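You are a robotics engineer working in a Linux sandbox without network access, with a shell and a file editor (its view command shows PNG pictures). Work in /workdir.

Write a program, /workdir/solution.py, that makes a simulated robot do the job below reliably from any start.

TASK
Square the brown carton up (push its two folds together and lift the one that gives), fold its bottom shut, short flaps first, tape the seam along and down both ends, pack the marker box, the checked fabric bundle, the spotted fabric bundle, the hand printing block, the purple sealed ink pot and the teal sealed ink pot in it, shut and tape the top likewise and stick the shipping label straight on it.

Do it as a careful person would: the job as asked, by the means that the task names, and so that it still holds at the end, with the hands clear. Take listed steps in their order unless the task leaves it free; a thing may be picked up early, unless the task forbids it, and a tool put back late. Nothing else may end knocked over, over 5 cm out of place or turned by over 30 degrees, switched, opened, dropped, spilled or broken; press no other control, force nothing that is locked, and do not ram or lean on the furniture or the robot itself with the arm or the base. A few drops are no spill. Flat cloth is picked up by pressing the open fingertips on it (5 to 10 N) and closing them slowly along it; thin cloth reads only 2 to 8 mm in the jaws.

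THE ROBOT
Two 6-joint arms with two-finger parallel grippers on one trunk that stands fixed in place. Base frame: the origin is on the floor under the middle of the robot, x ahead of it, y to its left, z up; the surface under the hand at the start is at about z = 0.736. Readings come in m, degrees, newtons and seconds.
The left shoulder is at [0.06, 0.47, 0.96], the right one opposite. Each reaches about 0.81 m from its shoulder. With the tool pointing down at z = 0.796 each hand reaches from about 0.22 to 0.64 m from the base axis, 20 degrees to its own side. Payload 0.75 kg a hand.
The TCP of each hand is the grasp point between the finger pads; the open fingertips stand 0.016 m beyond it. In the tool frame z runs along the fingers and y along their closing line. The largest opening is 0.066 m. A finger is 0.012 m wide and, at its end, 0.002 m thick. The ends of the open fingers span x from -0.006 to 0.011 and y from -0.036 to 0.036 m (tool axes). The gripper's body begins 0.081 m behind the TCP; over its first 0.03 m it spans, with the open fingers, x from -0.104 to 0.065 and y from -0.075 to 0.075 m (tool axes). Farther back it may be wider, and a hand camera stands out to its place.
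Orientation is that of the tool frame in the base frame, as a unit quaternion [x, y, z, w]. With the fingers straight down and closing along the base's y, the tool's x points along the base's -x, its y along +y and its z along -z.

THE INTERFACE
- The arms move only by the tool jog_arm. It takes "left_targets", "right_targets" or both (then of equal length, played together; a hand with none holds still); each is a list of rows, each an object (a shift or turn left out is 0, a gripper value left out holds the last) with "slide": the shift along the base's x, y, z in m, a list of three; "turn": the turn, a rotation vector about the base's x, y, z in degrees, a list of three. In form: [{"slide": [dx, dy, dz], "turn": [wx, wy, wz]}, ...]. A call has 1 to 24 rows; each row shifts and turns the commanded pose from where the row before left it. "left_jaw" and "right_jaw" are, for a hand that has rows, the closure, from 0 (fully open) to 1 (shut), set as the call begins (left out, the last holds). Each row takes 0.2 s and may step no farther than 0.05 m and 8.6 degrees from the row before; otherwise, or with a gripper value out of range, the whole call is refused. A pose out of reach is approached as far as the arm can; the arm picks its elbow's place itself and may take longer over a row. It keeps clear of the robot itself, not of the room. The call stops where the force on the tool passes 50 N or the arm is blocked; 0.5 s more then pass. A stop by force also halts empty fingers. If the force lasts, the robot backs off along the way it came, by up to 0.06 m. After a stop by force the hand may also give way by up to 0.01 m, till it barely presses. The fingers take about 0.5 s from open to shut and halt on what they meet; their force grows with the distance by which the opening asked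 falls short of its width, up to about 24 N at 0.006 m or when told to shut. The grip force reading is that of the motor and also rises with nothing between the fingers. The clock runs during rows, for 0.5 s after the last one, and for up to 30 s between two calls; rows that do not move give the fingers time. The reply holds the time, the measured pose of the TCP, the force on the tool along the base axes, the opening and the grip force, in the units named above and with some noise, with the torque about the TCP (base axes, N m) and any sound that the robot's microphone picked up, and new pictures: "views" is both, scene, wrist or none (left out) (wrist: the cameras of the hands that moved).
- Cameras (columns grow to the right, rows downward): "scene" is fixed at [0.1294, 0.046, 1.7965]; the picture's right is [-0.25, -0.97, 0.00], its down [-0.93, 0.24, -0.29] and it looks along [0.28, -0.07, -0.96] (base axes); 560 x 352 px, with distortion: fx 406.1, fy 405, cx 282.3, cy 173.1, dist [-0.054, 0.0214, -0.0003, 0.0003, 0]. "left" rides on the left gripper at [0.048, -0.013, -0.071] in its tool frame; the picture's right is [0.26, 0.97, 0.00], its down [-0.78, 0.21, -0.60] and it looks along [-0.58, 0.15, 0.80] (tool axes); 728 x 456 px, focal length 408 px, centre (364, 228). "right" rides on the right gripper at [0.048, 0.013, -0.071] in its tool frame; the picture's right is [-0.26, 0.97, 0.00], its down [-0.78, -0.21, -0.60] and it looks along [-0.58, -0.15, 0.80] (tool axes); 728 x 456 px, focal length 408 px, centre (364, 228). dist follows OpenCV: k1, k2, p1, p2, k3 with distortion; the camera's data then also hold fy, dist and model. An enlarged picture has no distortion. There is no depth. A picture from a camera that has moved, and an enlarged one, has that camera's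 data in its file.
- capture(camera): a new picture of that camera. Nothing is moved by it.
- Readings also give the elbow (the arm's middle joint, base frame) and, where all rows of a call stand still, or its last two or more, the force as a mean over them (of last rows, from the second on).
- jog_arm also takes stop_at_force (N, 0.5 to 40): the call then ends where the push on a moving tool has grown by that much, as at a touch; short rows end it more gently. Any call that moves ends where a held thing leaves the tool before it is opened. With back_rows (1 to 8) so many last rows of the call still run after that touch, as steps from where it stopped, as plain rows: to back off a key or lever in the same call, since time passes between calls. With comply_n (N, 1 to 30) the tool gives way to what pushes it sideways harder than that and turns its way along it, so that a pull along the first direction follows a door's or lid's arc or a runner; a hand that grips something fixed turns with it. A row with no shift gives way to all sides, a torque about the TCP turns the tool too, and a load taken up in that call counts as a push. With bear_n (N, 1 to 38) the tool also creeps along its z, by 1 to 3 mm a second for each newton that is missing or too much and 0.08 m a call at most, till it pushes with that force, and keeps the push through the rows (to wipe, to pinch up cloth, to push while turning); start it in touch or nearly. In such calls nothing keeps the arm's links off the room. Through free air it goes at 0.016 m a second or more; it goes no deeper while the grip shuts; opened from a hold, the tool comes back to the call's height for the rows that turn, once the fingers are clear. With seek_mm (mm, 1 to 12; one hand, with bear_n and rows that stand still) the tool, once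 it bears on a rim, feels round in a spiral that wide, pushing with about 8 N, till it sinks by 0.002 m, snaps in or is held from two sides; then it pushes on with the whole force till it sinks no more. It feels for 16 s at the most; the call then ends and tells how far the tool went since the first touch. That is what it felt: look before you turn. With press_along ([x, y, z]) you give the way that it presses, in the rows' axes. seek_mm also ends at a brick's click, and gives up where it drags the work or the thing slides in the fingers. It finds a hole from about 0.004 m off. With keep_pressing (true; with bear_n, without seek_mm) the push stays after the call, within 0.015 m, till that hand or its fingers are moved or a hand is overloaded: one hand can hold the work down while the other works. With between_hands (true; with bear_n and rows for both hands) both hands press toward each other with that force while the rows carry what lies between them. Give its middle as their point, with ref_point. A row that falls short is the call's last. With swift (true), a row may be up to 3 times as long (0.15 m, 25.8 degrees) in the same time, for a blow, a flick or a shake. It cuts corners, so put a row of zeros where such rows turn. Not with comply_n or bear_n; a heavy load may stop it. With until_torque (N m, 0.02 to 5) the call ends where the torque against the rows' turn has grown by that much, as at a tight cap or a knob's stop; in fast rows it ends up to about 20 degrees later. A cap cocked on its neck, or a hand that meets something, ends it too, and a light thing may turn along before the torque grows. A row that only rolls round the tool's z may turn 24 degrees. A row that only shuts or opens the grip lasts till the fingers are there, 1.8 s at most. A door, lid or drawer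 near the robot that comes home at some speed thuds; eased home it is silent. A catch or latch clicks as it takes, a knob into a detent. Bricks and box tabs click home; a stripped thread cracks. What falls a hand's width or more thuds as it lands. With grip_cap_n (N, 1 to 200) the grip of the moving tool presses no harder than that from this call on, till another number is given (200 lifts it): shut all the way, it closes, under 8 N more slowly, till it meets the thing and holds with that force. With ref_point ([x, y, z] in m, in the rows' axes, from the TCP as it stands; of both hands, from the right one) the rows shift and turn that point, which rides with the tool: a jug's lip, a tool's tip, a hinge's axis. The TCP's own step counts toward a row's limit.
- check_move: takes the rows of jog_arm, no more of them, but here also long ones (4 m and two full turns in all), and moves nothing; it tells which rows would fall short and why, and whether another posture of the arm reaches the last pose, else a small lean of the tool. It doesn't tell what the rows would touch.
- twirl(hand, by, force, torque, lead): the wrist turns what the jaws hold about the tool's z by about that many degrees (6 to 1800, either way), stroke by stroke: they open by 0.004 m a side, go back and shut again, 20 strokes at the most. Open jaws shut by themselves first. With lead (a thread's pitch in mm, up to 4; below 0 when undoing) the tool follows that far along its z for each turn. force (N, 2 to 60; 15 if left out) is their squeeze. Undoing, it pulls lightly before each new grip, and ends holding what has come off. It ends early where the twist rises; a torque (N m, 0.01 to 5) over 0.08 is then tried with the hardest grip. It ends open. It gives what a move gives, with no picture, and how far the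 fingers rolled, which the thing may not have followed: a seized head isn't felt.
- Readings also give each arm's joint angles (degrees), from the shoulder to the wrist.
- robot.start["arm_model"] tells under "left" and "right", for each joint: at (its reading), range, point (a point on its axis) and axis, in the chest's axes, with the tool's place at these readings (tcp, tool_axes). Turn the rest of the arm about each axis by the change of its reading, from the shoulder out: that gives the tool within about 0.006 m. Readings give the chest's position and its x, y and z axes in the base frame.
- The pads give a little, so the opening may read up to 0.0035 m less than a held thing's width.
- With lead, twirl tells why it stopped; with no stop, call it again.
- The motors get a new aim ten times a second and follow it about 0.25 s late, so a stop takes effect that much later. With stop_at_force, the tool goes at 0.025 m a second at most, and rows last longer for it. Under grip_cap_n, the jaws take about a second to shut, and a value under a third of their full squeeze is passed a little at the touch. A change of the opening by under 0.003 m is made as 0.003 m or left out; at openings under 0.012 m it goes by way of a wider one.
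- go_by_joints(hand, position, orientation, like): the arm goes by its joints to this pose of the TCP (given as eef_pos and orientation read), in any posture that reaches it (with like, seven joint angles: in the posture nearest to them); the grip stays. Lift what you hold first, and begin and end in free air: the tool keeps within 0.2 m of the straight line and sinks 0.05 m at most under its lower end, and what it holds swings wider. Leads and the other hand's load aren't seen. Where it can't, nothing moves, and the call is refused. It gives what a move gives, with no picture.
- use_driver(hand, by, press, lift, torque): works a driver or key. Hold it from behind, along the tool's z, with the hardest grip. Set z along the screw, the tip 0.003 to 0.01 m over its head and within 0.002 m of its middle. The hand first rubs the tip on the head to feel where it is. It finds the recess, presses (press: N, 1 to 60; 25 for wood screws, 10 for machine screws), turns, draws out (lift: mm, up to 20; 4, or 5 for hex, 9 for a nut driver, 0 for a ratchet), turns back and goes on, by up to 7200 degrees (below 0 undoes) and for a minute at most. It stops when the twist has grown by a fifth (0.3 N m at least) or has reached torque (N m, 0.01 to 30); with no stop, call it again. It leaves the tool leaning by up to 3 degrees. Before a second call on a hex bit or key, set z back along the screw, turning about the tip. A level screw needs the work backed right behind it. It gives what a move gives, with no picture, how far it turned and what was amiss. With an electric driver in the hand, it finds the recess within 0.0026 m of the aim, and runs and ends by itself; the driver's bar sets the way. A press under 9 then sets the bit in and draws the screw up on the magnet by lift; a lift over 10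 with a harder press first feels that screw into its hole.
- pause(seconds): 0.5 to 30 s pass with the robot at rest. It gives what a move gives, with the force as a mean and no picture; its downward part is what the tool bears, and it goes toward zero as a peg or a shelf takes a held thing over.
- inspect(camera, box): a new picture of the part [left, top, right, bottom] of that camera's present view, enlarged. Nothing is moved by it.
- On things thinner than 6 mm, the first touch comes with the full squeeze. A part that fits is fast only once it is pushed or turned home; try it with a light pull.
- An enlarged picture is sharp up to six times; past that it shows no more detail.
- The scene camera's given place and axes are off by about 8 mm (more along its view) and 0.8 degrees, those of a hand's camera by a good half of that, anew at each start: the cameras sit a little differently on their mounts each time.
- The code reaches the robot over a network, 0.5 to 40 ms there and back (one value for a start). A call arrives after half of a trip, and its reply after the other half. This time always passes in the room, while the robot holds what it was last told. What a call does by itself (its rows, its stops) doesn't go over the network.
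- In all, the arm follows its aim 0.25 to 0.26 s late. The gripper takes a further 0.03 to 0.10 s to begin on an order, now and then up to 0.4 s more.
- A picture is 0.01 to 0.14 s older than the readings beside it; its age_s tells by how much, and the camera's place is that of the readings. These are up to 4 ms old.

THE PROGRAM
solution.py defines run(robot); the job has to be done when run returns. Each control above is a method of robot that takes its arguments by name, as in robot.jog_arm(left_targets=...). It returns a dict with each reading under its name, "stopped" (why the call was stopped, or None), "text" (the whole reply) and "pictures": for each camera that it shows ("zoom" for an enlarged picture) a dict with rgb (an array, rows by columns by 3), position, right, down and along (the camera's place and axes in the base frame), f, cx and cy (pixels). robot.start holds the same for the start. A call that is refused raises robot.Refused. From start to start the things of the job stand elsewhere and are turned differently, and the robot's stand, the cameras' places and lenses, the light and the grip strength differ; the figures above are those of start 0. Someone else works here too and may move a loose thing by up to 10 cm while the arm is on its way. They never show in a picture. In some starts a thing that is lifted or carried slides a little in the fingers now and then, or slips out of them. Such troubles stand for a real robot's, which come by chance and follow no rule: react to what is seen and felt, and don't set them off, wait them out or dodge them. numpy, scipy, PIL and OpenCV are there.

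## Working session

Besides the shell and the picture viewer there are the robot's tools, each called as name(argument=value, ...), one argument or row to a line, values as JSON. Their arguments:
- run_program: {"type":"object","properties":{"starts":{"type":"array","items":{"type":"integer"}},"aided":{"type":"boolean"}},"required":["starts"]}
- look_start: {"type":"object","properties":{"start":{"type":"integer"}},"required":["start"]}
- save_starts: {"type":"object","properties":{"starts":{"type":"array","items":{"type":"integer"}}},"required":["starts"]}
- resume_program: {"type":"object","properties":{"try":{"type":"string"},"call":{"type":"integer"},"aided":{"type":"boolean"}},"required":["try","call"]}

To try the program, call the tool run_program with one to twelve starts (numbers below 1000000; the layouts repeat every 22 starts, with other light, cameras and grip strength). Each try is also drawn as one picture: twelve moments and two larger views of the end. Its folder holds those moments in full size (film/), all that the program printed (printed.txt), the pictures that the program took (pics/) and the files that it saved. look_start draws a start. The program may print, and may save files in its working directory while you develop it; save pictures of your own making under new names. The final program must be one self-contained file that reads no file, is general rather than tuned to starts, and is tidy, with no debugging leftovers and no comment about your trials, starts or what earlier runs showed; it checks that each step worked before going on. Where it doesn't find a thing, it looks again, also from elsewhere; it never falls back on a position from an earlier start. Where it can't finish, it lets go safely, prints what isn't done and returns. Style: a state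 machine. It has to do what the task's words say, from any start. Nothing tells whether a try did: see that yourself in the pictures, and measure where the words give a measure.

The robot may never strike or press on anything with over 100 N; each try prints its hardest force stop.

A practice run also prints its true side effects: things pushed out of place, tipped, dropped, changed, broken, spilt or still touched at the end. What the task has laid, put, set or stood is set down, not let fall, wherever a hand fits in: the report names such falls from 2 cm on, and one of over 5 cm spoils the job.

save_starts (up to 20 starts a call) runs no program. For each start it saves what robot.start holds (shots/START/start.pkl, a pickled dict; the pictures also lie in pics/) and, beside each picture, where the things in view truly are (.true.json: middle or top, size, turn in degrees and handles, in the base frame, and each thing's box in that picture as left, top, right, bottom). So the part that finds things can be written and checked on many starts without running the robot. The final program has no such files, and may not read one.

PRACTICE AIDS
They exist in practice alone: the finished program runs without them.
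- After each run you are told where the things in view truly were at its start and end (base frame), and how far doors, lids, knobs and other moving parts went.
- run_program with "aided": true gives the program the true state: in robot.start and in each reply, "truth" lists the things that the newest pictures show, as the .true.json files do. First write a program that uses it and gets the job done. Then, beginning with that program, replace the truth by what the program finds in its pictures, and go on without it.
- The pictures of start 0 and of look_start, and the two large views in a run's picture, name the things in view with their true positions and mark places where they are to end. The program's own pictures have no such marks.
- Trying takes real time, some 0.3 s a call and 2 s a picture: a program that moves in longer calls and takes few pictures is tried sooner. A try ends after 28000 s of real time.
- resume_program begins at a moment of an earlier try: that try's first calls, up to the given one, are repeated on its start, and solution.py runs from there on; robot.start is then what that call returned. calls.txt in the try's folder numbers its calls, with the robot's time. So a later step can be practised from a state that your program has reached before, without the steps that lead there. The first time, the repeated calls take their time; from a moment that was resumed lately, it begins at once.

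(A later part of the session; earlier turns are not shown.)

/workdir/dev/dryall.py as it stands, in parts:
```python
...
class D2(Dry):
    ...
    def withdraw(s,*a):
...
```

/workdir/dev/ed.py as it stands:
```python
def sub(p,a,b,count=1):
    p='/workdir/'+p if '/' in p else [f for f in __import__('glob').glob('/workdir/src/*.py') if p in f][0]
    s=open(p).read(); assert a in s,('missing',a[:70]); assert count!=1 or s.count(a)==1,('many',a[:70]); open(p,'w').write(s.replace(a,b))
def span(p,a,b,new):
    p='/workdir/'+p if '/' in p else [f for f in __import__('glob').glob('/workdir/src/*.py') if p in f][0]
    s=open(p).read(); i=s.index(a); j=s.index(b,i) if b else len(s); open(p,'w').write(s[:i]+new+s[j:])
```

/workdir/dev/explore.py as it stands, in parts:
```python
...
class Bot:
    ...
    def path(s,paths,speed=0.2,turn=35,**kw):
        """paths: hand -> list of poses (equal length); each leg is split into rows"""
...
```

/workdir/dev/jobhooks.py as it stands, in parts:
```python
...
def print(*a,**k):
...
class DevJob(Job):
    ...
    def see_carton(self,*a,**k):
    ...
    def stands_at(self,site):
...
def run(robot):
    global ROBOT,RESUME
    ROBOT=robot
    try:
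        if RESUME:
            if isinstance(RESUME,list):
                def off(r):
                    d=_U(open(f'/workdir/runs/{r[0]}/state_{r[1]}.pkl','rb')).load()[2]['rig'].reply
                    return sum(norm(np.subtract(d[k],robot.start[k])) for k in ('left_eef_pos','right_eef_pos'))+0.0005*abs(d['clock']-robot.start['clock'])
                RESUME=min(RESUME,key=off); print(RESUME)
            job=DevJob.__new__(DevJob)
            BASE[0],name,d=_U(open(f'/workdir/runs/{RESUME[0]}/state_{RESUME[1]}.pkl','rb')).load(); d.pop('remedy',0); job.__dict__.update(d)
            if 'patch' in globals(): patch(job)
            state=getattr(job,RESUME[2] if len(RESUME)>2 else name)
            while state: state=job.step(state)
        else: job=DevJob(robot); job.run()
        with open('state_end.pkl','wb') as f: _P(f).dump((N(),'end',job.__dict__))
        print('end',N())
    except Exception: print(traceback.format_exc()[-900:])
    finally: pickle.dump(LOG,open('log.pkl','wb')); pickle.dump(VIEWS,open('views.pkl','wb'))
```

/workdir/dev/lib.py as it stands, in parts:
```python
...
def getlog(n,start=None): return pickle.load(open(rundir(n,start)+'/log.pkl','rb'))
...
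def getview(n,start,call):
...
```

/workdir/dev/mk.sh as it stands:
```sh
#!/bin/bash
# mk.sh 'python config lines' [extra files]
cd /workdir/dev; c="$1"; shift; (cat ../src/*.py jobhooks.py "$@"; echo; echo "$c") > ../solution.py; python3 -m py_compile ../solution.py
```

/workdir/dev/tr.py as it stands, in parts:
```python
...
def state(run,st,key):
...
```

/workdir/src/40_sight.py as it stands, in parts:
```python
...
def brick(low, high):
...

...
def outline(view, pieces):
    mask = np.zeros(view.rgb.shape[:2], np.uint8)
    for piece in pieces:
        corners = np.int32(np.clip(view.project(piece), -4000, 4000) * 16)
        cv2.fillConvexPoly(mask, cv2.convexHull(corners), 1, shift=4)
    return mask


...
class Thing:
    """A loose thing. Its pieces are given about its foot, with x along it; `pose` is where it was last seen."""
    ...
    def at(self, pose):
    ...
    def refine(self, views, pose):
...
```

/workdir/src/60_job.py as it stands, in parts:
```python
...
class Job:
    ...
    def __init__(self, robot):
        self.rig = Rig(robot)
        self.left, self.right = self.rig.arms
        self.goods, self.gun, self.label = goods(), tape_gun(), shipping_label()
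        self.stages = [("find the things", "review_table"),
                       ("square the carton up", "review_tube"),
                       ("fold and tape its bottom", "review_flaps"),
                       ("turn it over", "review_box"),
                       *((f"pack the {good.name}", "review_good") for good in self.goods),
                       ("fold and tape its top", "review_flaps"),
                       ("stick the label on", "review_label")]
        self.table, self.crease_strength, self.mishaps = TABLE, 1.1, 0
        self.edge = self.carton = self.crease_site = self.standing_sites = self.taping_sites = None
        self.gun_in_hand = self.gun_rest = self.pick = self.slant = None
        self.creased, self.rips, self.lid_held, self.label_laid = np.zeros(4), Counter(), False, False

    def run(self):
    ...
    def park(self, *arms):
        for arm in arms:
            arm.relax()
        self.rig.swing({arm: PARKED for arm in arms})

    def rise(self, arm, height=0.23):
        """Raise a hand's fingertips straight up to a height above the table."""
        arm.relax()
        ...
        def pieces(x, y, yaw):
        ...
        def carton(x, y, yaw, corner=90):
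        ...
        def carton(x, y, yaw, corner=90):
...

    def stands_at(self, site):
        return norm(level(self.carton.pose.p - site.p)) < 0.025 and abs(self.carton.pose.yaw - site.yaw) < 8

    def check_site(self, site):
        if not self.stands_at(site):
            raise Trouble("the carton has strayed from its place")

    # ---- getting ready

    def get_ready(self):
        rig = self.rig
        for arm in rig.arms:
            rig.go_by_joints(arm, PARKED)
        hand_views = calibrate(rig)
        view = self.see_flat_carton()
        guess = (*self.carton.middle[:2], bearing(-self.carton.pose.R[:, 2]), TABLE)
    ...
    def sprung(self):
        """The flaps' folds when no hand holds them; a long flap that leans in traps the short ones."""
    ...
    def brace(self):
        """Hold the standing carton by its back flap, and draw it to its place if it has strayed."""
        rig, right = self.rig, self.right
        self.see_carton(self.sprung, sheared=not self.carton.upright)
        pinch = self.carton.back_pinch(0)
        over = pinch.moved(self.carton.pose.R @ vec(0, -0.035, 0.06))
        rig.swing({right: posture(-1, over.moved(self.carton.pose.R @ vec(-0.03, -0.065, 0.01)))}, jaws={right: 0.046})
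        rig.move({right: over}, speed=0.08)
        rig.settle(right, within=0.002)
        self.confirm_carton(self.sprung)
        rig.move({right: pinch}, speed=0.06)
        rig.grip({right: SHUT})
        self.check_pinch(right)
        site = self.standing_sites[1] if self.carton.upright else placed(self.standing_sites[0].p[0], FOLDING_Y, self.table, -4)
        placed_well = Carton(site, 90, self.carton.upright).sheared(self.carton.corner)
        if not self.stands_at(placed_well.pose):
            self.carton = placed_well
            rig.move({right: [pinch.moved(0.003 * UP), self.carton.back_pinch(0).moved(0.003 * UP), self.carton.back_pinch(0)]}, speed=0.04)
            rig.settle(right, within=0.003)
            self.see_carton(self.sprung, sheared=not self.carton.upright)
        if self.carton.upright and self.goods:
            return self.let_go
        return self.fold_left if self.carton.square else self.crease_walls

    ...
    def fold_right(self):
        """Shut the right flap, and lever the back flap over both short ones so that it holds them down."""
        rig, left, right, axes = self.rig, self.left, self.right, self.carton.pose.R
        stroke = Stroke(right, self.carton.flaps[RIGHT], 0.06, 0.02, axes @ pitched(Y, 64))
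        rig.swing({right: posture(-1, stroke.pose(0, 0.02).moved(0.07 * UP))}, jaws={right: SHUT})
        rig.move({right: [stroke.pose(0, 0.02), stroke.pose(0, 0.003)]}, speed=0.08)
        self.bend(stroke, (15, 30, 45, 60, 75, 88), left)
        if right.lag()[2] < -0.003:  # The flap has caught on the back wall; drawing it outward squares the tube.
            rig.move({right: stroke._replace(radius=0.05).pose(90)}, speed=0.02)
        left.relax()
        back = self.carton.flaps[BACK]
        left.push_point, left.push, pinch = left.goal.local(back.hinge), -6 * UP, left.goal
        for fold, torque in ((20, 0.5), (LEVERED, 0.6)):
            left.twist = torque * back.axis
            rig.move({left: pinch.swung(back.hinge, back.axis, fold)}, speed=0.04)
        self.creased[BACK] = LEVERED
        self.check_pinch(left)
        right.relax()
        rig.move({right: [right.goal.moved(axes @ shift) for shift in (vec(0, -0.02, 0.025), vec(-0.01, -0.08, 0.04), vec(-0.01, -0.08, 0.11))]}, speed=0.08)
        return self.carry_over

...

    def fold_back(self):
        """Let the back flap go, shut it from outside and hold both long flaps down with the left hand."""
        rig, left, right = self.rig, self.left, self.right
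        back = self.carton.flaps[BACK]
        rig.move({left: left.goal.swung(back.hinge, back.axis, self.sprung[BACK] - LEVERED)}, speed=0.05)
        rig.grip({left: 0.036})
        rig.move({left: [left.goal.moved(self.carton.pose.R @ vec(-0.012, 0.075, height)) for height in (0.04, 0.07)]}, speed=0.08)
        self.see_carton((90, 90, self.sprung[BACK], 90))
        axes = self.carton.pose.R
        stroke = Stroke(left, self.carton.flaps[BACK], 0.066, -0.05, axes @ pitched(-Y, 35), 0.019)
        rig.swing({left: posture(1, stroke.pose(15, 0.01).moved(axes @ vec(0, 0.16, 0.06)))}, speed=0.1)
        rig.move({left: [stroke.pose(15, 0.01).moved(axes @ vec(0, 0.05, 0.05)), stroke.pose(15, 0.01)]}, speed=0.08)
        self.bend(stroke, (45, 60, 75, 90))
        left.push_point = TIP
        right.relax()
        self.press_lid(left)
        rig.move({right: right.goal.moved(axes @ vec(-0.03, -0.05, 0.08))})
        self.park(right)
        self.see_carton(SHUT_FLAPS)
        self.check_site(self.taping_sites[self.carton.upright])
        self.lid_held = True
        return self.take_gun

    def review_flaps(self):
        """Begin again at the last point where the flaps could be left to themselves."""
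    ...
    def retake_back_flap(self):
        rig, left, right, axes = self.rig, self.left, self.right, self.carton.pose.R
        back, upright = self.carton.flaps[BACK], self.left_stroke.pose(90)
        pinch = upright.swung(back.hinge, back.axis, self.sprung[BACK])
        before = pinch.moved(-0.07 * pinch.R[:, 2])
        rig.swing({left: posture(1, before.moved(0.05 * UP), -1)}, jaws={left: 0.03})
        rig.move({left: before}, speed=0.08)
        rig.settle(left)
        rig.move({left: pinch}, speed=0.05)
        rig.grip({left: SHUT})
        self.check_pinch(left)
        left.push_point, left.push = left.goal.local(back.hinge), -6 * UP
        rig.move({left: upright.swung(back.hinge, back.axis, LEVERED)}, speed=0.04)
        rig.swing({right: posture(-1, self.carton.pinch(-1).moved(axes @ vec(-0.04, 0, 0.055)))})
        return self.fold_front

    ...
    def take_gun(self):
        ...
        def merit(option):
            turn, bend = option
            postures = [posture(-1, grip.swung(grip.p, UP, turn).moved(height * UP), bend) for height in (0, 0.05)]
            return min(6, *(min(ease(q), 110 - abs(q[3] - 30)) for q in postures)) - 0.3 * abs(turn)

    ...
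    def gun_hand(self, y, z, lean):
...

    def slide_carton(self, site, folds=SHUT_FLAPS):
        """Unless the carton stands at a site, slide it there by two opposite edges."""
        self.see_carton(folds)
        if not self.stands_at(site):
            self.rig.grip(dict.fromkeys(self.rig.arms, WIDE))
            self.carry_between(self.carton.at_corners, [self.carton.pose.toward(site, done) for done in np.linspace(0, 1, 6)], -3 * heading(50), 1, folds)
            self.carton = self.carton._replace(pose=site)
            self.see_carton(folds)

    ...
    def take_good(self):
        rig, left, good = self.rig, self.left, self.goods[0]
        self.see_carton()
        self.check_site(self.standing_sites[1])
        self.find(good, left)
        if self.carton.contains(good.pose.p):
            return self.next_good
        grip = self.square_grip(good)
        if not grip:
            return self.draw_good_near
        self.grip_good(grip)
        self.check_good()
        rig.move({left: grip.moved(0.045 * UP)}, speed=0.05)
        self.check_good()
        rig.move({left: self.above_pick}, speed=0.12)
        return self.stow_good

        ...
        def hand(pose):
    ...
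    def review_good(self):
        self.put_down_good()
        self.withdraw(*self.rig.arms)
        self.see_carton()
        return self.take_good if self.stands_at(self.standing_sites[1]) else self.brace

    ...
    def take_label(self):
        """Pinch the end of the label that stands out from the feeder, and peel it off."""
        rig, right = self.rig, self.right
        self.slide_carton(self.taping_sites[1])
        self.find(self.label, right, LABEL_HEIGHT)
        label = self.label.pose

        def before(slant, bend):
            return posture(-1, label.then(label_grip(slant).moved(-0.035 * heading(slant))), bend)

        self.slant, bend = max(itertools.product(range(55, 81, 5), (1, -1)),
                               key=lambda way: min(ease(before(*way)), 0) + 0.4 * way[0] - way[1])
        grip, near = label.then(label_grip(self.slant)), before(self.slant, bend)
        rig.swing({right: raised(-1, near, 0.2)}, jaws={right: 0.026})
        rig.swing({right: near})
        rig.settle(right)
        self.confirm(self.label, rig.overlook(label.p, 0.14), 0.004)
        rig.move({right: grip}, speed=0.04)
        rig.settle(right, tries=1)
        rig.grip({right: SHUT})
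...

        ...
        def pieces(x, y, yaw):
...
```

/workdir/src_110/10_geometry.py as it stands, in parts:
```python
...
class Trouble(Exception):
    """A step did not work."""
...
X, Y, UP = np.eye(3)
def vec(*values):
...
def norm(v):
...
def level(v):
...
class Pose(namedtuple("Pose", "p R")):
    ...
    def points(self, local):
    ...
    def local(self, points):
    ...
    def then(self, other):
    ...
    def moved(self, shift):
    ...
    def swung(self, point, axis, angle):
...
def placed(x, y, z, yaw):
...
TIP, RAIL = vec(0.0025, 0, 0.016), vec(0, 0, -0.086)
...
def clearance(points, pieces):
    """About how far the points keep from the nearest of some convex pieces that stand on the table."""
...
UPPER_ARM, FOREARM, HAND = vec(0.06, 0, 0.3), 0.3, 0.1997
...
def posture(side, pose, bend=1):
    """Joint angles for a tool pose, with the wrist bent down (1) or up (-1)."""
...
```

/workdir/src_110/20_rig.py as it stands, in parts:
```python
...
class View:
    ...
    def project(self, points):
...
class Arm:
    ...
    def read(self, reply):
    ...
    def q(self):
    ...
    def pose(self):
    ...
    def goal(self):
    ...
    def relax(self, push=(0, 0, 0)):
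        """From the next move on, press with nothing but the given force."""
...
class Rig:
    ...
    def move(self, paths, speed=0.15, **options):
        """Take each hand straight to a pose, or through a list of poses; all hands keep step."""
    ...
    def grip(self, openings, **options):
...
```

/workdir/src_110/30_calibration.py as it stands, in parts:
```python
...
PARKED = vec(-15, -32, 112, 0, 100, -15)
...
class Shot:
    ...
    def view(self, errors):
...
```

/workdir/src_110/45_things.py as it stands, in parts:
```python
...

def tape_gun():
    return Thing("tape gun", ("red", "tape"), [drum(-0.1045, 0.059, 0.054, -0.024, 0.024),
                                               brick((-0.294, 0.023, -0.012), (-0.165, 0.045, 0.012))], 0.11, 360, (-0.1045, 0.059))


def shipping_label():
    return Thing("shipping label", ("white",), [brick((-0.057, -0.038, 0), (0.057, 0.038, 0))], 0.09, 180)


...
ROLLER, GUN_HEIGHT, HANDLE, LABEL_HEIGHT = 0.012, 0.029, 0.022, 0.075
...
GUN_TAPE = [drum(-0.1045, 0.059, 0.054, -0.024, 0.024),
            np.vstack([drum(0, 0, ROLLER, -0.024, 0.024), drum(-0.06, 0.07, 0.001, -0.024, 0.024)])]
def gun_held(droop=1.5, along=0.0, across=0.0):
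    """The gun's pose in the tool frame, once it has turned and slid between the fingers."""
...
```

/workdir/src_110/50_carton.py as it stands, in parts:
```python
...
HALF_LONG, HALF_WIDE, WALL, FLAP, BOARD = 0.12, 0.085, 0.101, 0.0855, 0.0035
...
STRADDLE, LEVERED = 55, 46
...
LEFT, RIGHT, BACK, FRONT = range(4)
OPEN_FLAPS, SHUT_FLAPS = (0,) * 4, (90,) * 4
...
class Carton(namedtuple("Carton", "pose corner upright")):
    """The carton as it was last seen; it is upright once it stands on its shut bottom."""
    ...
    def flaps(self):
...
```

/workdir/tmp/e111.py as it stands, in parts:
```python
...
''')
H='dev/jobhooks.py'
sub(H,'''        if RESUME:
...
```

```bash
cd /workdir; cat > tmp/a.py <<'EOF'
exec(open('/workdir/dev/cv.py').read())
for st,key,n in ((13,'review_flaps',202),(11,'review_flaps',198)):
    j=state(110,st,key); v=getview(110,st,n); g=j.gun
    print(np.round(v.pose.local(g.at(g.pose)[1])[:,2],3))
    for x0 in (-0.294,-0.24,-0.22,-0.2):
        g.pieces[1]=brick((x0,0.023,-0.012),(-0.165,0.045,0.012)); p=g.refine([v],g.pose)
        print(st,x0,(g.pose.local(p.at(*g.middle))-g.middle).round(4),round(p.yaw-g.pose.yaw,1))
EOF
python3 tmp/a.py; python3 dev/tr.py 110 17 take_good4 12 l | cut -c1-120; python3 - <<'EOF'
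exec(open('/workdir/dev/cv.py').read())
last=None
for e in getlog(110,17)[465:490]:
    for t in e['r'].get('truth') or []:
        if 'block' in t['name'] and t['centre']!=last: print(e['n'],t['centre'],t['yaw'],t['tilt']); last=t['centre']
EOF
```

```text
[-0.009 -0.013 -0.016 -0.021  0.11   0.105  0.102  0.097]
13 -0.294 [ 0.0064 -0.0062  0.    ] 6.0
13 -0.24 [ 0.0049 -0.0008  0.    ] 0.1
13 -0.22 [-0.0014 -0.0008  0.    ] 0.6
13 -0.2 [-0.0165 -0.002   0.    ] -2.5
[-0.012 -0.017 -0.015 -0.02   0.113  0.108  0.109  0.105]
11 -0.294 [0.0083 0.0088 0.    ] -8.0
11 -0.24 [0.0051 0.0004 0.    ] -0.2
11 -0.22 [0.0052 0.0004 0.    ] -0.2
11 -0.2 [ 0.0027 -0.0003  0.    ] 0.8
471 | l tip 152 175 258 e -2 -2 0 rot 0 0 0 push 0 0 0 F 8 -7 1 op 44.4 
472 | l tip 204 143 69 e 0 0 0 rot 0 0 0 push 0 0 0 F 8 -7 -4 op 44.4 
474 | l tip 205 142 53 e 1 -1 1 rot 0 0 0 push 0 0 0 F 5 -3 -3 op 44.4 
475 | l tip 204 143 38 e -1 0 0 rot 0 0 0 push 0 0 0 F 4 -4 -3 op 44.4 
476 | l tip 205 143 25 e 1 0 2 rot 0 0 0 push 0 0 0 F 8 -6 -5 op 44.4 
477 | l tip 207 142 27 e 3 -1 3 rot 0 0 0 push 0 0 0 F 5 -4 -5 op 24.8 
478 | l tip 205 145 70 e 1 2 2 rot 0 0 0 push 0 0 0 F -3 2 0 op 0.0 
479 | l tip 205 145 70 e 0 0 0 rot 0 0 0 push 0 0 0 F -3 2 6 op 0.0 
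466 [0.58, 0.154, 0.756] -113.0 0
477 [0.579, 0.154, 0.756] -113.0 0
478 [0.581, 0.158, 0.756] -133.0 0
```

```bash
cd /workdir; sed -n 26,40p runs/110_start18/dev.txt | cut -c1-140; cat > tmp/a.py <<'EOF'
exec(open('/workdir/dev/cv.py').read())
j=state(110,18,'tape_near_end'); site=j.taping_sites[0]; c0=j.carton
print(site.local(c0.pose.p),c0.pose.yaw-site.yaw)
wall=HALF_LONG+BOARD+ROLLER
for up in (0,1):
  site=j.taping_sites[up]
  for d in ((0,0,0),(0.015,0,0),(-0.015,0,0),(0,0.015,0),(0,-0.015,0),(0,0,5),(0,0,-5)):
    j.carton=Carton(site.then(placed(d[0],d[1],0,d[2])),90,bool(up))
    Q=[posture(-1,j.gun_hand(-0.17,0.025,0).moved(0.03*j.carton.pose.R[:,0]))]+[posture(-1,j.gun_hand(*s),b) for s,b in (((-wall,-0.042,-5),1),((0.01,0.04,-7),1),((0.01,0.04,14),-1),((0.114,0.012,14),-1),((wall+0.015,0.03,25),-1),((wall,-0.041,55),-1),((0.08,0.1,14),-1))]
    print(up,d,' '.join(f'{q[2]:.0f}/{q[4]:.0f}' for q in Q))
print(j.gun_in_hand.p,gun_held().p)
EOF
python3 tmp/a.py
```

```text
      card 0.63 table 0.013   193  seen [ 0.426 -0.056] 57 th 90/91 err [-1.  2. -1.] 0.8 t90 
      site off 17 7
       
== 194 take_gun t=293 k=0.69
    tape g scene [-3. -3.] 0 hand [-4. -6.] -2 sh 0.78
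== 209 tape_near_end t=314 k=0.69
tape_near_end: the right arm cannot take the posture [ 24.  49.  12.  23.  80. 152.]
== 209 review_flaps t=314 k=0.69
      lid l lag [-4. -5.  2.]
      card 0.63 table 0.014   225  seen [ 0.425 -0.056] 57 th 90/91 err [-1.  2. -1.] 0.8 t90 
      site off 17 7
== 225 take_gun1 t=338 k=0.69
    tape g scene [-3. -3.] 1 hand [-5. -6.] -2 sh 0.79
== 239 tape_near_end1 t=358 k=0.69
tape_near_end: the right arm cannot take the posture [ 24.  49.  12.  23.  80. 152.]
[ 0.0044 -0.0167 -0.    ] 6.502695767223457
0 (0, 0, 0) 47/62 75/47 72/52 71/-53 69/-56 52/-71 48/-80 48/-71
0 (0.015, 0, 0) 39/65 70/48 67/53 66/-55 64/-57 46/-72 41/-80 41/-73
0 (-0.015, 0, 0) 54/60 79/46 76/51 75/-52 74/-55 58/-70 54/-79 54/-69
0 (0, 0.015, 0) 50/61 77/46 73/51 70/-54 67/-57 48/-73 42/-82 46/-72
0 (0, -0.015, 0) 44/64 73/49 71/53 72/-53 71/-55 55/-69 54/-78 50/-70
0 (0, 0, 5) 35/69 68/52 70/54 73/-51 74/-52 62/-65 64/-73 54/-67
0 (0, 0, -5) 57/57 81/43 74/50 69/-56 63/-61 38/-78 13/-90 41/-75
1 (0, 0, 0) 64/47 84/36 85/38 85/-39 82/-44 67/-59 53/-75 70/-54
1 (0.015, 0, 0) 59/49 79/37 81/39 80/-40 77/-44 62/-60 46/-75 65/-56
1 (-0.015, 0, 0) 69/46 88/35 89/37 89/-38 86/-43 72/-59 58/-75 74/-54
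1 (0, 0.015, 0) 66/46 86/34 86/37 84/-40 80/-45 64/-61 47/-77 68/-56
1 (0, -0.015, 0) 62/49 82/37 85/38 85/-38 83/-42 70/-57 58/-73 71/-53
1 (0, 0, 5) 56/52 77/41 83/40 86/-36 86/-39 76/-53 68/-70 74/-51
1 (0, 0, -5) 71/43 90/31 87/35 83/-43 76/-48 57/-65 29/-83 65/-59
[-0.1332 -0.034   0.1177] [-0.1332 -0.034   0.1177]
```

```bash
cd /workdir; for s in 4 17 0 11; do echo "-- $s"; grep -E 'site off|lid . lag|contrast|rips|gun err| lh ' runs/110_start$s/dev.txt | tr -s ' ' | sed 's/ snaps.*//;s/site off/so/' | tr '\n' ';'; echo; done
```

```text
-- 4
 lid r lag [2. 1. 5.]; lid l lag [-4. -4. 3.]; so 10 2; gun err [-5. 2. -0.] 88; near end rips 2; near half rips 7; lid l lag [-1. -2. 0.]; far half rips 5; far end rips 2; contrast 0.27 0.47; so 27 46; contrast 0.01 0.02; so 1 0; so 1 0; so 1 0; so 8 -1; so 8 -1; so 8 -1; so 8 -1; lid r lag [3. 2. 5.]; lid l lag [-2. -5. 5.]; so 8 4; gun err [-4. 4. -1.] 88; near end rips 3; near half rips 7; lid l lag [-0. -3. 3.]; far half rips 5; far end rips 2; contrast 0.25 0.45; so 8 6; lh [-2.2 1.3 1.5]; lh [-3.3 -1.5 1.4];
-- 17
 lid r lag [1. 1. 4.]; lid l lag [-4. -6. 3.]; so 9 2; gun err [-2. -2. -3.] 82; near end rips 2; near half rips 7; lid l lag [-2. -1. -0.]; far half rips 5; far end rips 2; contrast 0.20 0.48; so 35 45; contrast 0.01 0.02; so 3 1; so 3 1; so 3 1; so 3 1; so 3 1; so 3 1; so 3 1; so 3 1; so 3 1; so 3 1; lid r lag [1. 3. 6.]; lid l lag [-4. -6. 4.]; so 3 -1; gun err [-3. -1. -4.] 83; near end rips 2; near half rips 7; lid l lag [-0. -2. 2.]; far half rips 5; far end rips 3; contrast 0.15 0.41; so 2 -1; lh [-2.2 2.9 1.6]; lh [-2.6 1.4 1.3];
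-- 0
 lid r lag [ 7. -2. 4.]; lid l lag [-4. -6. -0.]; so 7 0; gun err [ 1. 3. -5.] 84; near end rips 2; near half rips 7; lid l lag [-0. -0. -2.]; far half rips 5; far end rips 2; contrast 0.39 0.53; so 34 43; contrast 0.01 0.01; so 5 0; so 5 0; so 5 0; so 5 0; so 5 0; so 5 0; so 5 0; so 5 0; so 5 0; lid r lag [ 7. -2. 7.]; lid l lag [-6. -6. 2.]; so 5 -1; gun err [ 1. 2. -6.] 82; near end rips 2; near half rips 7; lid l lag [-1. -1. 0.]; far half rips 5; far end rips 2; contrast 0.33 0.50; so 5 -0; lh [3.3 1.1 0.2]; lh [1.5 4.3 1.2];
-- 11
 lid r lag [11. -8. 2.]; lid l lag [-5. -6. 0.]; so 9 1; lid l lag [-5. -6. 0.]; so 9 1; gun err [6. 6. 7.] 81; near end rips 2; near half rips 7; lid l lag [-1. -1. -2.]; far half rips 5; far end rips 2; contrast 0.10 0.30; so 26 46; contrast 0.01 0.02; so 6 1; so 5 1; so 5 1; so 5 0; so 5 0; so 5 0; so 5 0; lid r lag [ 9. -6. 7.]; lid l lag [-4. -5. 2.]; so 4 1; gun err [6. 7. 6.] 81; near end rips 2; near half rips 7; lid l lag [-0. -1. 0.]; far half rips 5; far end rips 3; contrast 0.10 0.27; so 7 2; lh [1. 2.2 0.4]; lh [-1.7 5.4 1.2];
```

```bash
cd /workdir; cat > tmp/e113.py <<'EOF'
import sys; sys.path.insert(0,'/workdir/dev')
from ed import *
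J='60_'
sub('40_','''        corners = np.int32(np.clip(view.project(piece), -4000, 4000) * 16)
        cv2.fillConvexPoly(mask, cv2.convexHull(corners), 1, shift=4)
''','''        ahead = piece[view.pose.local(piece)[:, 2] > 0.01]
        if len(ahead):
            cv2.fillConvexPoly(mask, cv2.convexHull(np.int32(np.clip(view.project(ahead), -4000, 4000) * 16)), 1, shift=4)
''')
span('45_','def tape_gun():','def shipping_label','''def tape_gun():
    handle = np.vstack([brick((x, 0.023, -0.012), (-0.165, 0.045, 0.012)) for x in (-0.294, -0.26, -0.23)])
    return Thing("tape gun", ("red", "tape"), [GUN_TAPE[0], handle], 0.11, 360, (-0.1045, 0.059))


''')
span(J,'    def stands_at(self, site):','    # ---- getting ready','''    def stands_at(self, site, slack=1):
        return norm(level(self.carton.pose.p - site.p)) < 0.015 * slack and abs(self.carton.pose.yaw - site.yaw) < 4 * slack

    def check_site(self, site, slack=1):
        if not self.stands_at(site, slack):
            raise Trouble("the carton has strayed from its place")

''')
sub(J,'if not self.stands_at(placed_well.pose):','if not self.stands_at(placed_well.pose, 1.5):')
sub(J,'self.check_site(self.standing_sites[1])','self.check_site(self.standing_sites[1], 2)')
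sub(J,'if self.stands_at(self.standing_sites[1]) else','if self.stands_at(self.standing_sites[1], 1.5) else')
sub(J,'def slide_carton(self, site, folds=SHUT_FLAPS):','def slide_carton(self, site, folds=SHUT_FLAPS, slack=0.7):')
sub(J,'''        if not self.stands_at(site):
            self.rig.grip(''','''        if not self.stands_at(site, slack):
            self.rig.grip(''')
sub(J,'self.slide_carton(self.taping_sites[1])','self.slide_carton(self.taping_sites[1], slack=2)')
sub(J,'''            postures = [posture(-1, grip.swung(grip.p, UP, turn).moved(height * UP), bend) for height in (0, 0.05)]
            return min(6, *(min''','''            hand = grip.swung(grip.p, UP, turn)
            postures = [posture(-1, hand.moved(height * UP), bend) for height in (0, 0.05)]
            room = clearance(hand.points([RAIL, -HAND * UP]), [np.vstack(self.carton.pieces(SHUT_FLAPS))]) - 0.075
            return min(6, 400 * room, *(min''')
span(J,'''        back = self.carton.flaps[BACK]
        rig.move({left: left.goal.swung(back.hinge, back.axis, self.sprung[BACK] - LEVERED)}''','        self.see_carton((90, 90, self.sprung','''        self.release_back_flap()
''')
sub(J,'''    def fold_back(self):
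''','''    def release_back_flap(self):
        """Ease the levered flap back first; it would jam in open jaws that stand askew to it."""
        rig, left, back = self.rig, self.left, self.carton.flaps[BACK]
        self.levered = False
        left.relax()
        rig.move({left: left.goal.swung(back.hinge, back.axis, self.sprung[BACK] - LEVERED)}, speed=0.05)
        rig.grip({left: 0.036})
        rig.move({left: [left.goal.moved(self.carton.pose.R @ vec(-0.012, 0.075, height)) for height in (0.04, 0.07)]}, speed=0.08)

    def fold_back(self):
''')
sub(J,'''        self.creased[BACK] = LEVERED
''','''        self.creased[BACK], self.levered = LEVERED, True
''')
sub(J,'''        rig.move({left: upright.swung(back.hinge, back.axis, LEVERED)}, speed=0.04)
''','''        rig.move({left: upright.swung(back.hinge, back.axis, LEVERED)}, speed=0.04)
        self.levered = True
''')
sub(J,'''                return self.take_gun
        self.withdraw(*self.rig.arms)
''','''                return self.take_gun
        self.withdraw(*self.rig.arms)
''')
sub(J,'''            arm.relax()
            if np.abs(arm.goal_q - PARKED).max() > 5:
''','''            arm.relax()
            if self.levered and arm is self.left:
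                self.release_back_flap()
            if np.abs(arm.goal_q - PARKED).max() > 5:
''')
sub(J,'''        self.creased, self.rips, self.lid_held, self.label_laid = np.zeros(4), Counter(), False, False
''','''        self.creased, self.rips = np.zeros(4), Counter()
        self.levered = self.lid_held = self.label_laid = False
''')
sub('dev/jobhooks.py',"d.pop('remedy',0);","d.setdefault('levered',name in ('carry_over','fold_front','fold_back')); d['gun'].pieces=tape_gun().pieces;")
EOF
python3 tmp/e113.py;  python3 dev/dryall.py 2>&1 | tail; dev/mk.sh "SNAPS=('fold_back','tape_far_end','let_go'); STOP=None"
```

```text
13 stand_up       t=358 | R q2 18 q4 12 rng 7 jump 8
13 stow_good      t=479 | L q2 36 q4 83 rng 12 jump 4
done
```

run_program(
  starts=[3,13,15,18,5,7,14,16,19,10],
  aided=true,
)

```text
start 3: the program ran to its end; ended at 295 s after 196 calls; force stops 0; side effects: kit carton back bottom is still touched; kit carton front bottom is still touched; picture: runs/113_start3/film.png
truly, at the start (base frame, m): brown carton middle [0.456, 0.062, 0.742], turned -102.0 degrees; marker box middle [0.657, 0.293, 0.751], turned -104.0 degrees; brown carton inside top [0.412, 0.071, 0.829], turned -102.0 degrees; checked fabric bundle middle [0.325, 0.412, 0.757], turned -70.0 degrees; spotted fabric bundle middle [0.51, 0.44, 0.757], turned -100.0 degrees; hand printing block middle [0.497, 0.31, 0.762], turned -96.0 degrees; sealed ink pot middle [0.335, 0.31, 0.761], turned -51.0 degrees; sealed ink pot middle [0.427, 0.311, 0.761], turned -79.0 degrees; shipping label middle [0.462, -0.485, 0.816], turned -81.0 degrees; brown carton back bottom flap middle [0.33, -0.085, 0.752], turned to 0.0 degrees (shut 90.0, open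 0.0); brown carton back wall middle [0.421, -0.104, 0.752], turned to 178.0 degrees (shut 90.0, open 0.0); brown carton front bottom flap middle [0.364, 0.081, 0.742], turned to 0.0 degrees (shut 90.0, open 0.0); brown carton left bottom flap middle [0.375, 0.115, 0.749], turned to 0.0 degrees (shut 90.0, open 0.0); brown carton left wall middle [0.463, 0.097, 0.749], turned to 2.0 degrees (shut 90.0, open 0.0); brown carton back top flap middle [0.513, -0.123, 0.752], turned to 0.0 degrees (shut 90.0, open 0.0); brown carton front top flap middle [0.548, 0.043, 0.742], turned to 0.0 degrees (shut 90.0, open 0.0)
truly, at the end (base frame, m): brown carton middle [0.361, -0.118, 0.877], turned -38.0 degrees; marker box middle [0.657, 0.293, 0.751], turned -104.0 degrees; brown carton inside top [0.415, -0.05, 0.922], turned -38.0 degrees; checked fabric bundle middle [0.325, 0.412, 0.757], turned -70.0 degrees; spotted fabric bundle middle [0.51, 0.44, 0.757], turned -100.0 degrees; hand printing block middle [0.497, 0.31, 0.762], turned -96.0 degrees; sealed ink pot middle [0.335, 0.31, 0.761], turned -51.0 degrees; sealed ink pot middle [0.427, 0.311, 0.761], turned -79.0 degrees; shipping label middle [0.462, -0.485, 0.816], turned -81.0 degrees; brown carton left bottom flap middle [0.354, -0.002, 0.924], turned to 90.0 degrees (shut 90.0, open 0.0); brown carton back bottom flap middle [0.443, -0.016, 0.927], turned to 90.3 degrees (shut 90.0, open 0.0); brown carton front bottom flap middle [0.388, -0.084, 0.927], turned to 90.3 degrees (shut 90.0, open 0.0); brown carton left wall middle [0.32, 0.025, 0.877], turned to 89.3 degrees (shut 90.0, open 0.0); brown carton back wall middle [0.47, 0.018, 0.877], turned to 90.7 degrees (shut 90.0, open 0.0); brown carton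 right bottom flap middle [0.478, -0.098, 0.924], turned to 90.0 degrees (shut 90.0, open 0.0); brown carton left top flap middle [0.319, 0.026, 0.787], turned to -1.1 degrees (shut 90.0, open 0.0)
truly, parts that move: brown carton back bottom flap turns from 90 (shut) to 0 (open) degrees: 0 at the start, -8.7 to 90.3 on the way, 90.3 at the end; brown carton back wall turns from 90 (shut) to 0 (open) degrees: 178 at the start, 45 to 178 on the way, 90.7 at the end; brown carton front bottom flap turns from 90 (shut) to 0 (open) degrees: 0 at the start, -1.7 to 90.3 on the way, 90.3 at the end; brown carton left bottom flap turns from 90 (shut) to 0 (open) degrees: 0 at the start, 0 to 94.5 on the way, 90 at the end; brown carton left wall turns from 90 (shut) to 0 (open) degrees: 2 at the start, 2 to 135 on the way, 89.3 at the end; brown carton back top flap turns from 90 (shut) to 0 (open) degrees: 0 at the start, -0.7 to 1.1 on the way, 0.8 at the end; brown carton front top flap turns from 90 (shut) to 0 (open) degrees: 0 at the start, 0 to 6.5 on the way, 3.8 at the end; brown carton right top flap turns from 90 (shut) to 0 (open) degrees: -0 at the start, -0 to 1 on the way, 1 at the end

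start 13: the program ran to its end; ended at 282 s after 190 calls; force stops 0; side effects: kit carton back bottom is still touched; kit carton front bottom is still touched; picture: runs/113_start13/film.png
truly, at the start (base frame, m): brown carton middle [0.461, 0.088, 0.744], turned -82.0 degrees; marker box middle [0.685, 0.385, 0.752], turned -125.0 degrees; brown carton inside top [0.417, 0.082, 0.831], turned -82.0 degrees; checked fabric bundle middle [0.4, 0.452, 0.758], turned -44.0 degrees; spotted fabric bundle middle [0.533, 0.433, 0.758], turned -87.0 degrees; hand printing block middle [0.588, 0.298, 0.764], turned -86.0 degrees; sealed ink pot middle [0.398, 0.33, 0.763], turned -79.0 degrees; sealed ink pot middle [0.473, 0.328, 0.763], turned -64.0 degrees; shipping label middle [0.616, -0.44, 0.817], turned -111.0 degrees; brown carton back bottom flap middle [0.393, -0.094, 0.754], turned to 0.0 degrees (shut 90.0, open 0.0); brown carton front bottom flap middle [0.369, 0.074, 0.744], turned to 0.0 degrees (shut 90.0, open 0.0); brown carton left bottom flap middle [0.367, 0.11, 0.751], turned to 0.0 degrees (shut 90.0, open 0.0); brown carton left wall middle [0.456, 0.123, 0.751], turned to 2.0 degrees (shut 90.0, open 0.0); brown carton back wall middle [0.486, -0.08, 0.754], turned to 178.0 degrees (shut 90.0, open 0.0); brown carton left top flap middle [0.545, 0.136, 0.751], turned to 0.0 degrees (shut 90.0, open 0.0); brown carton front top flap middle [0.554, 0.102, 0.744], turned to 0.0 degrees (shut 90.0, open 0.0)
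truly, at the end (base frame, m): brown carton middle [0.384, -0.143, 0.879], turned -45.0 degrees; marker box middle [0.685, 0.385, 0.752], turned -125.0 degrees; brown carton inside top [0.446, -0.082, 0.923], turned -45.0 degrees; checked fabric bundle middle [0.4, 0.452, 0.758], turned -44.0 degrees; spotted fabric bundle middle [0.533, 0.433, 0.758], turned -87.0 degrees; hand printing block middle [0.588, 0.298, 0.764], turned -86.0 degrees; sealed ink pot middle [0.398, 0.33, 0.763], turned -79.0 degrees; sealed ink pot middle [0.473, 0.328, 0.763], turned -64.0 degrees; shipping label middle [0.616, -0.44, 0.817], turned -111.0 degrees; brown carton left bottom flap middle [0.391, -0.029, 0.925], turned to 90.0 degrees (shut 90.0, open 0.0); brown carton back bottom flap middle [0.48, -0.054, 0.929], turned to 90.3 degrees (shut 90.0, open 0.0); brown carton front bottom flap middle [0.415, -0.113, 0.929], turned to 90.3 degrees (shut 90.0, open 0.0); brown carton left wall middle [0.361, 0.002, 0.879], turned to 88.3 degrees (shut 90.0, open 0.0); brown carton back wall middle [0.51, -0.024, 0.879], turned to 91.7 degrees (shut 90.0, open 0.0); brown carton right bottom flap middle [0.504, -0.138, 0.925], turned to 90.0 degrees (shut 90.0, open 0.0); brown carton left top flap middle [0.361, 0.003, 0.789], turned to -0.9 degrees (shut 90.0, open 0.0)
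truly, parts that move: brown carton back bottom flap turns from 90 (shut) to 0 (open) degrees: 0 at the start, -10.8 to 90.3 on the way, 90.3 at the end; brown carton front bottom flap turns from 90 (shut) to 0 (open) degrees: 0 at the start, -2.2 to 90.3 on the way, 90.3 at the end; brown carton left bottom flap turns from 90 (shut) to 0 (open) degrees: 0 at the start, 0 to 95.8 on the way, 90 at the end; brown carton left wall turns from 90 (shut) to 0 (open) degrees: 2 at the start, 2 to 135 on the way, 88.3 at the end; brown carton back wall turns from 90 (shut) to 0 (open) degrees: 178 at the start, 45 to 178 on the way, 91.7 at the end; brown carton left top flap turns from 90 (shut) to 0 (open) degrees: 0 at the start, -0.9 to 0.2 on the way, -0.9 at the end; brown carton front top flap turns from 90 (shut) to 0 (open) degrees: 0 at the start, -0.3 to 2.6 on the way, 2.6 at the end; brown carton back top flap turns from 90 (shut) to 0 (open) degrees: 0 at the start, -0.7 to 0.8 on the way, 0.7 at the end

start 15: the program ran to its end; ended at 297 s after 202 calls; force stops 0; side effects: kit carton back bottom is still touched; kit carton front bottom is still touched; picture: runs/113_start15/film.png
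truly, at the start (base frame, m): brown carton middle [0.468, 0.003, 0.737], turned -96.0 degrees; marker box middle [0.664, 0.209, 0.745], turned -100.0 degrees; brown carton inside top [0.423, 0.007, 0.823], turned -96.0 degrees; checked fabric bundle middle [0.417, 0.299, 0.751], turned -91.0 degrees; spotted fabric bundle middle [0.561, 0.285, 0.751], turned -91.0 degrees; hand printing block middle [0.561, 0.184, 0.756], turned -88.0 degrees; sealed ink pot middle [0.382, 0.202, 0.755], turned -76.0 degrees; sealed ink pot middle [0.472, 0.193, 0.755], turned -76.0 degrees; shipping label middle [0.41, -0.534, 0.81], turned -96.0 degrees; brown carton back bottom flap middle [0.358, -0.157, 0.747], turned to 0.0 degrees (shut 90.0, open 0.0); brown carton front bottom flap middle [0.374, 0.012, 0.737], turned to 0.0 degrees (shut 90.0, open 0.0); brown carton left bottom flap middle [0.382, 0.046, 0.744], turned to 0.0 degrees (shut 90.0, open 0.0); brown carton back wall middle [0.451, -0.166, 0.747], turned to 178.0 degrees (shut 90.0, open 0.0); brown carton left wall middle [0.471, 0.038, 0.744], turned to 2.0 degrees (shut 90.0, open 0.0); brown carton back top flap middle [0.545, -0.176, 0.747], turned to 0.0 degrees (shut 90.0, open 0.0); brown carton front top flap middle [0.561, -0.007, 0.737], turned to 0.0 degrees (shut 90.0, open 0.0)
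truly, at the end (base frame, m): brown carton middle [0.361, -0.116, 0.871], turned -38.0 degrees; marker box middle [0.664, 0.209, 0.745], turned -100.0 degrees; checked fabric bundle middle [0.417, 0.299, 0.751], turned -91.0 degrees; spotted fabric bundle middle [0.561, 0.285, 0.751], turned -91.0 degrees; hand printing block middle [0.561, 0.184, 0.756], turned -88.0 degrees; sealed ink pot middle [0.382, 0.202, 0.755], turned -76.0 degrees; sealed ink pot middle [0.472, 0.193, 0.755], turned -76.0 degrees; shipping label middle [0.41, -0.534, 0.81], turned -96.0 degrees; brown carton left bottom flap middle [0.354, -0.001, 0.918], turned to 90.0 degrees (shut 90.0, open 0.0); brown carton back bottom flap middle [0.445, -0.015, 0.922], turned to 90.3 degrees (shut 90.0, open 0.0); brown carton front bottom flap middle [0.388, -0.082, 0.922], turned to 90.3 degrees (shut 90.0, open 0.0); brown carton left wall middle [0.32, 0.027, 0.871], turned to 88.6 degrees (shut 90.0, open 0.0); brown carton back wall middle [0.471, 0.019, 0.871], turned to 91.4 degrees (shut 90.0, open 0.0); brown carton right bottom flap middle [0.479, -0.096, 0.918], turned to 90.0 degrees (shut 90.0, open 0.0); brown carton left top flap middle [0.32, 0.027, 0.782], turned to -1.2 degrees (shut 90.0, open 0.0); brown carton back top flap middle [0.471, 0.018, 0.778], turned to 0.2 degrees (shut 90.0, open 0.0)
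truly, parts that move: brown carton back bottom flap turns from 90 (shut) to 0 (open) degrees: 0 at the start, -8.3 to 90.3 on the way, 90.3 at the end; brown carton front bottom flap turns from 90 (shut) to 0 (open) degrees: 0 at the start, -2.6 to 90.3 on the way, 90.3 at the end; brown carton left bottom flap turns from 90 (shut) to 0 (open) degrees: 0 at the start, 0 to 92.1 on the way, 90 at the end; brown carton back wall turns from 90 (shut) to 0 (open) degrees: 178 at the start, 45 to 178 on the way, 91.4 at the end; brown carton left wall turns from 90 (shut) to 0 (open) degrees: 2 at the start, 2 to 135 on the way, 88.6 at the end; brown carton back top flap turns from 90 (shut) to 0 (open) degrees: 0 at the start, -0.7 to 1.2 on the way, 0.2 at the end; brown carton front top flap turns from 90 (shut) to 0 (open) degrees: 0 at the start, -0.2 to 2.1 on the way, 1.8 at the end; brown carton right top flap turns from 90 (shut) to 0 (open) degrees: -0 at the start, -0 to 1.1 on the way, 1.1 at the end

start 18: the program ran to its end; ended at 297 s after 194 calls; force stops 0; side effects: kit carton back bottom is still touched; kit carton front bottom is still touched; picture: runs/113_start18/film.png
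truly, at the start (base frame, m): brown carton middle [0.445, 0.008, 0.736], turned -95.0 degrees; marker box middle [0.64, 0.216, 0.744], turned -99.0 degrees; brown carton inside top [0.401, 0.012, 0.822], turned -95.0 degrees; checked fabric bundle middle [0.392, 0.304, 0.75], turned -90.0 degrees; spotted fabric bundle middle [0.536, 0.291, 0.75], turned -90.0 degrees; hand printing block middle [0.537, 0.191, 0.755], turned -87.0 degrees; sealed ink pot middle [0.358, 0.207, 0.754], turned -75.0 degrees; sealed ink pot middle [0.448, 0.199, 0.754], turned -75.0 degrees; shipping label middle [0.39, -0.529, 0.809], turned -95.0 degrees; brown carton back bottom flap middle [0.336, -0.152, 0.745], turned to 0.0 degrees (shut 90.0, open 0.0); brown carton front bottom flap middle [0.352, 0.017, 0.736], turned to 0.0 degrees (shut 90.0, open 0.0); brown carton left bottom flap middle [0.359, 0.052, 0.742], turned to 0.0 degrees (shut 90.0, open 0.0); brown carton back wall middle [0.429, -0.161, 0.745], turned to 178.0 degrees (shut 90.0, open 0.0); brown carton left wall middle [0.448, 0.043, 0.742], turned to 2.0 degrees (shut 90.0, open 0.0); brown carton back top flap middle [0.523, -0.169, 0.745], turned to 0.0 degrees (shut 90.0, open 0.0); brown carton front top flap middle [0.539, 0.0, 0.736], turned to 0.0 degrees (shut 90.0, open 0.0)
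truly, at the end (base frame, m): brown carton middle [0.36, -0.118, 0.87], turned -38.0 degrees; marker box middle [0.64, 0.217, 0.744], turned -100.0 degrees; brown carton inside top [0.413, -0.049, 0.915], turned -38.0 degrees; checked fabric bundle middle [0.392, 0.304, 0.75], turned -90.0 degrees; spotted fabric bundle middle [0.536, 0.291, 0.75], turned -90.0 degrees; hand printing block middle [0.537, 0.191, 0.755], turned -88.0 degrees; sealed ink pot middle [0.358, 0.207, 0.754], turned -75.0 degrees; sealed ink pot middle [0.448, 0.199, 0.754], turned -75.0 degrees; shipping label middle [0.39, -0.529, 0.809], turned -95.0 degrees; brown carton left bottom flap middle [0.352, -0.004, 0.917], turned to 90.0 degrees (shut 90.0, open 0.0); brown carton back bottom flap middle [0.445, -0.018, 0.921], turned to 90.3 degrees (shut 90.0, open 0.0); brown carton front bottom flap middle [0.386, -0.084, 0.921], turned to 90.3 degrees (shut 90.0, open 0.0); brown carton left wall middle [0.319, 0.023, 0.87], turned to 87.7 degrees (shut 90.0, open 0.0); brown carton back wall middle [0.471, 0.016, 0.87], turned to 92.3 degrees (shut 90.0, open 0.0); brown carton right bottom flap middle [0.479, -0.098, 0.917], turned to 90.0 degrees (shut 90.0, open 0.0); brown carton left top flap middle [0.318, 0.024, 0.78], turned to -1.2 degrees (shut 90.0, open 0.0)
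truly, parts that move: brown carton back bottom flap turns from 90 (shut) to 0 (open) degrees: 0 at the start, -8.5 to 90.3 on the way, 90.3 at the end; brown carton front bottom flap turns from 90 (shut) to 0 (open) degrees: 0 at the start, -2.2 to 90.3 on the way, 90.3 at the end; brown carton left bottom flap turns from 90 (shut) to 0 (open) degrees: 0 at the start, 0 to 92.2 on the way, 90 at the end; brown carton back wall turns from 90 (shut) to 0 (open) degrees: 178 at the start, 45 to 178 on the way, 92.3 at the end; brown carton left wall turns from 90 (shut) to 0 (open) degrees: 2 at the start, 2 to 135 on the way, 87.7 at the end; brown carton back top flap turns from 90 (shut) to 0 (open) degrees: 0 at the start, -0.9 to 1.8 on the way, 0.6 at the end; brown carton front top flap turns from 90 (shut) to 0 (open) degrees: 0 at the start, -1.1 to 0 on the way, -0.6 at the end; brown carton right wall turns from 90 (shut) to 0 (open) degrees: 2 at the start, 2 to 135 on the way, 87.7 at the end

start 5: the program ran to its end; ended at 291 s after 190 calls; force stops 0; side effects: kit carton back bottom is still touched; kit carton front bottom is still touched; picture: runs/113_start5/film.png
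truly, at the start (base frame, m): brown carton middle [0.456, 0.044, 0.735], turned -91.0 degrees; marker box middle [0.636, 0.265, 0.743], turned -95.0 degrees; brown carton inside top [0.412, 0.045, 0.821], turned -91.0 degrees; checked fabric bundle middle [0.382, 0.335, 0.749], turned -86.0 degrees; spotted fabric bundle middle [0.527, 0.332, 0.749], turned -86.0 degrees; hand printing block middle [0.535, 0.232, 0.754], turned -83.0 degrees; sealed ink pot middle [0.355, 0.236, 0.753], turned -71.0 degrees; sealed ink pot middle [0.445, 0.234, 0.753], turned -71.0 degrees; shipping label middle [0.44, -0.496, 0.808], turned -91.0 degrees; brown carton back bottom flap middle [0.359, -0.124, 0.744], turned to 0.0 degrees (shut 90.0, open 0.0); brown carton front bottom flap middle [0.363, 0.046, 0.735], turned to 0.0 degrees (shut 90.0, open 0.0); brown carton left bottom flap middle [0.367, 0.081, 0.742], turned to 0.0 degrees (shut 90.0, open 0.0); brown carton back wall middle [0.453, -0.126, 0.744], turned to 178.0 degrees (shut 90.0, open 0.0); brown carton left wall middle [0.457, 0.079, 0.742], turned to 2.0 degrees (shut 90.0, open 0.0); brown carton back top flap middle [0.547, -0.128, 0.744], turned to 0.0 degrees (shut 90.0, open 0.0); brown carton front top flap middle [0.55, 0.042, 0.735], turned to 0.0 degrees (shut 90.0, open 0.0)
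truly, at the end (base frame, m): brown carton middle [0.363, -0.119, 0.869], turned -37.0 degrees; marker box middle [0.636, 0.265, 0.743], turned -95.0 degrees; checked fabric bundle middle [0.382, 0.335, 0.749], turned -86.0 degrees; spotted fabric bundle middle [0.527, 0.332, 0.749], turned -86.0 degrees; hand printing block middle [0.535, 0.232, 0.754], turned -83.0 degrees; sealed ink pot middle [0.355, 0.236, 0.753], turned -71.0 degrees; sealed ink pot middle [0.445, 0.234, 0.753], turned -71.0 degrees; shipping label middle [0.44, -0.496, 0.808], turned -91.0 degrees; brown carton left bottom flap middle [0.354, -0.005, 0.916], turned to 90.0 degrees (shut 90.0, open 0.0); brown carton back bottom flap middle [0.447, -0.019, 0.92], turned to 90.3 degrees (shut 90.0, open 0.0); brown carton front bottom flap middle [0.389, -0.084, 0.92], turned to 90.3 degrees (shut 90.0, open 0.0); brown carton left wall middle [0.321, 0.022, 0.869], turned to 87.7 degrees (shut 90.0, open 0.0); brown carton back wall middle [0.473, 0.016, 0.869], turned to 92.3 degrees (shut 90.0, open 0.0); brown carton right bottom flap middle [0.481, -0.098, 0.916], turned to 90.0 degrees (shut 90.0, open 0.0); brown carton left top flap middle [0.32, 0.023, 0.779], turned to -1.1 degrees (shut 90.0, open 0.0); brown carton right wall middle [0.515, -0.125, 0.869], turned to 87.7 degrees (shut 90.0, open 0.0)
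truly, parts that move: brown carton back bottom flap turns from 90 (shut) to 0 (open) degrees: 0 at the start, -8 to 90.3 on the way, 90.3 at the end; brown carton front bottom flap turns from 90 (shut) to 0 (open) degrees: 0 at the start, -1.5 to 90.3 on the way, 90.3 at the end; brown carton left bottom flap turns from 90 (shut) to 0 (open) degrees: 0 at the start, 0 to 93.5 on the way, 90 at the end; brown carton back wall turns from 90 (shut) to 0 (open) degrees: 178 at the start, 45 to 178 on the way, 92.3 at the end; brown carton left wall turns from 90 (shut) to 0 (open) degrees: 2 at the start, 2 to 135 on the way, 87.7 at the end; brown carton back top flap turns from 90 (shut) to 0 (open) degrees: 0 at the start, -0.7 to 1.3 on the way, -0.1 at the end; brown carton front top flap turns from 90 (shut) to 0 (open) degrees: 0 at the start, -3.4 to 1.1 on the way, 0.5 at the end; brown carton right wall turns from 90 (shut) to 0 (open) degrees: 2 at the start, 2 to 135 on the way, 87.7 at the end

start 7: the program ran to its end; ended at 291 s after 194 calls; force stops 0; side effects: kit carton back bottom is still touched; kit carton front bottom is still touched; picture: runs/113_start7/film.png
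truly, at the start (base frame, m): brown carton middle [0.445, 0.024, 0.74], turned -93.0 degrees; marker box middle [0.631, 0.24, 0.748], turned -97.0 degrees; brown carton inside top [0.4, 0.026, 0.826], turned -93.0 degrees; checked fabric bundle middle [0.379, 0.318, 0.754], turned -88.0 degrees; spotted fabric bundle middle [0.524, 0.31, 0.754], turned -88.0 degrees; hand printing block middle [0.529, 0.21, 0.759], turned -85.0 degrees; sealed ink pot middle [0.349, 0.219, 0.758], turned -73.0 degrees; sealed ink pot middle [0.439, 0.215, 0.758], turned -73.0 degrees; shipping label middle [0.413, -0.515, 0.813], turned -93.0 degrees; brown carton back bottom flap middle [0.342, -0.141, 0.75], turned to 0.0 degrees (shut 90.0, open 0.0); brown carton back wall middle [0.436, -0.146, 0.75], turned to 178.0 degrees (shut 90.0, open 0.0); brown carton front bottom flap middle [0.351, 0.029, 0.74], turned to 0.0 degrees (shut 90.0, open 0.0); brown carton left bottom flap middle [0.357, 0.064, 0.747], turned to 0.0 degrees (shut 90.0, open 0.0); brown carton left wall middle [0.446, 0.059, 0.747], turned to 2.0 degrees (shut 90.0, open 0.0); brown carton back top flap middle [0.53, -0.15, 0.75], turned to 0.0 degrees (shut 90.0, open 0.0); brown carton front top flap middle [0.538, 0.019, 0.74], turned to 0.0 degrees (shut 90.0, open 0.0)
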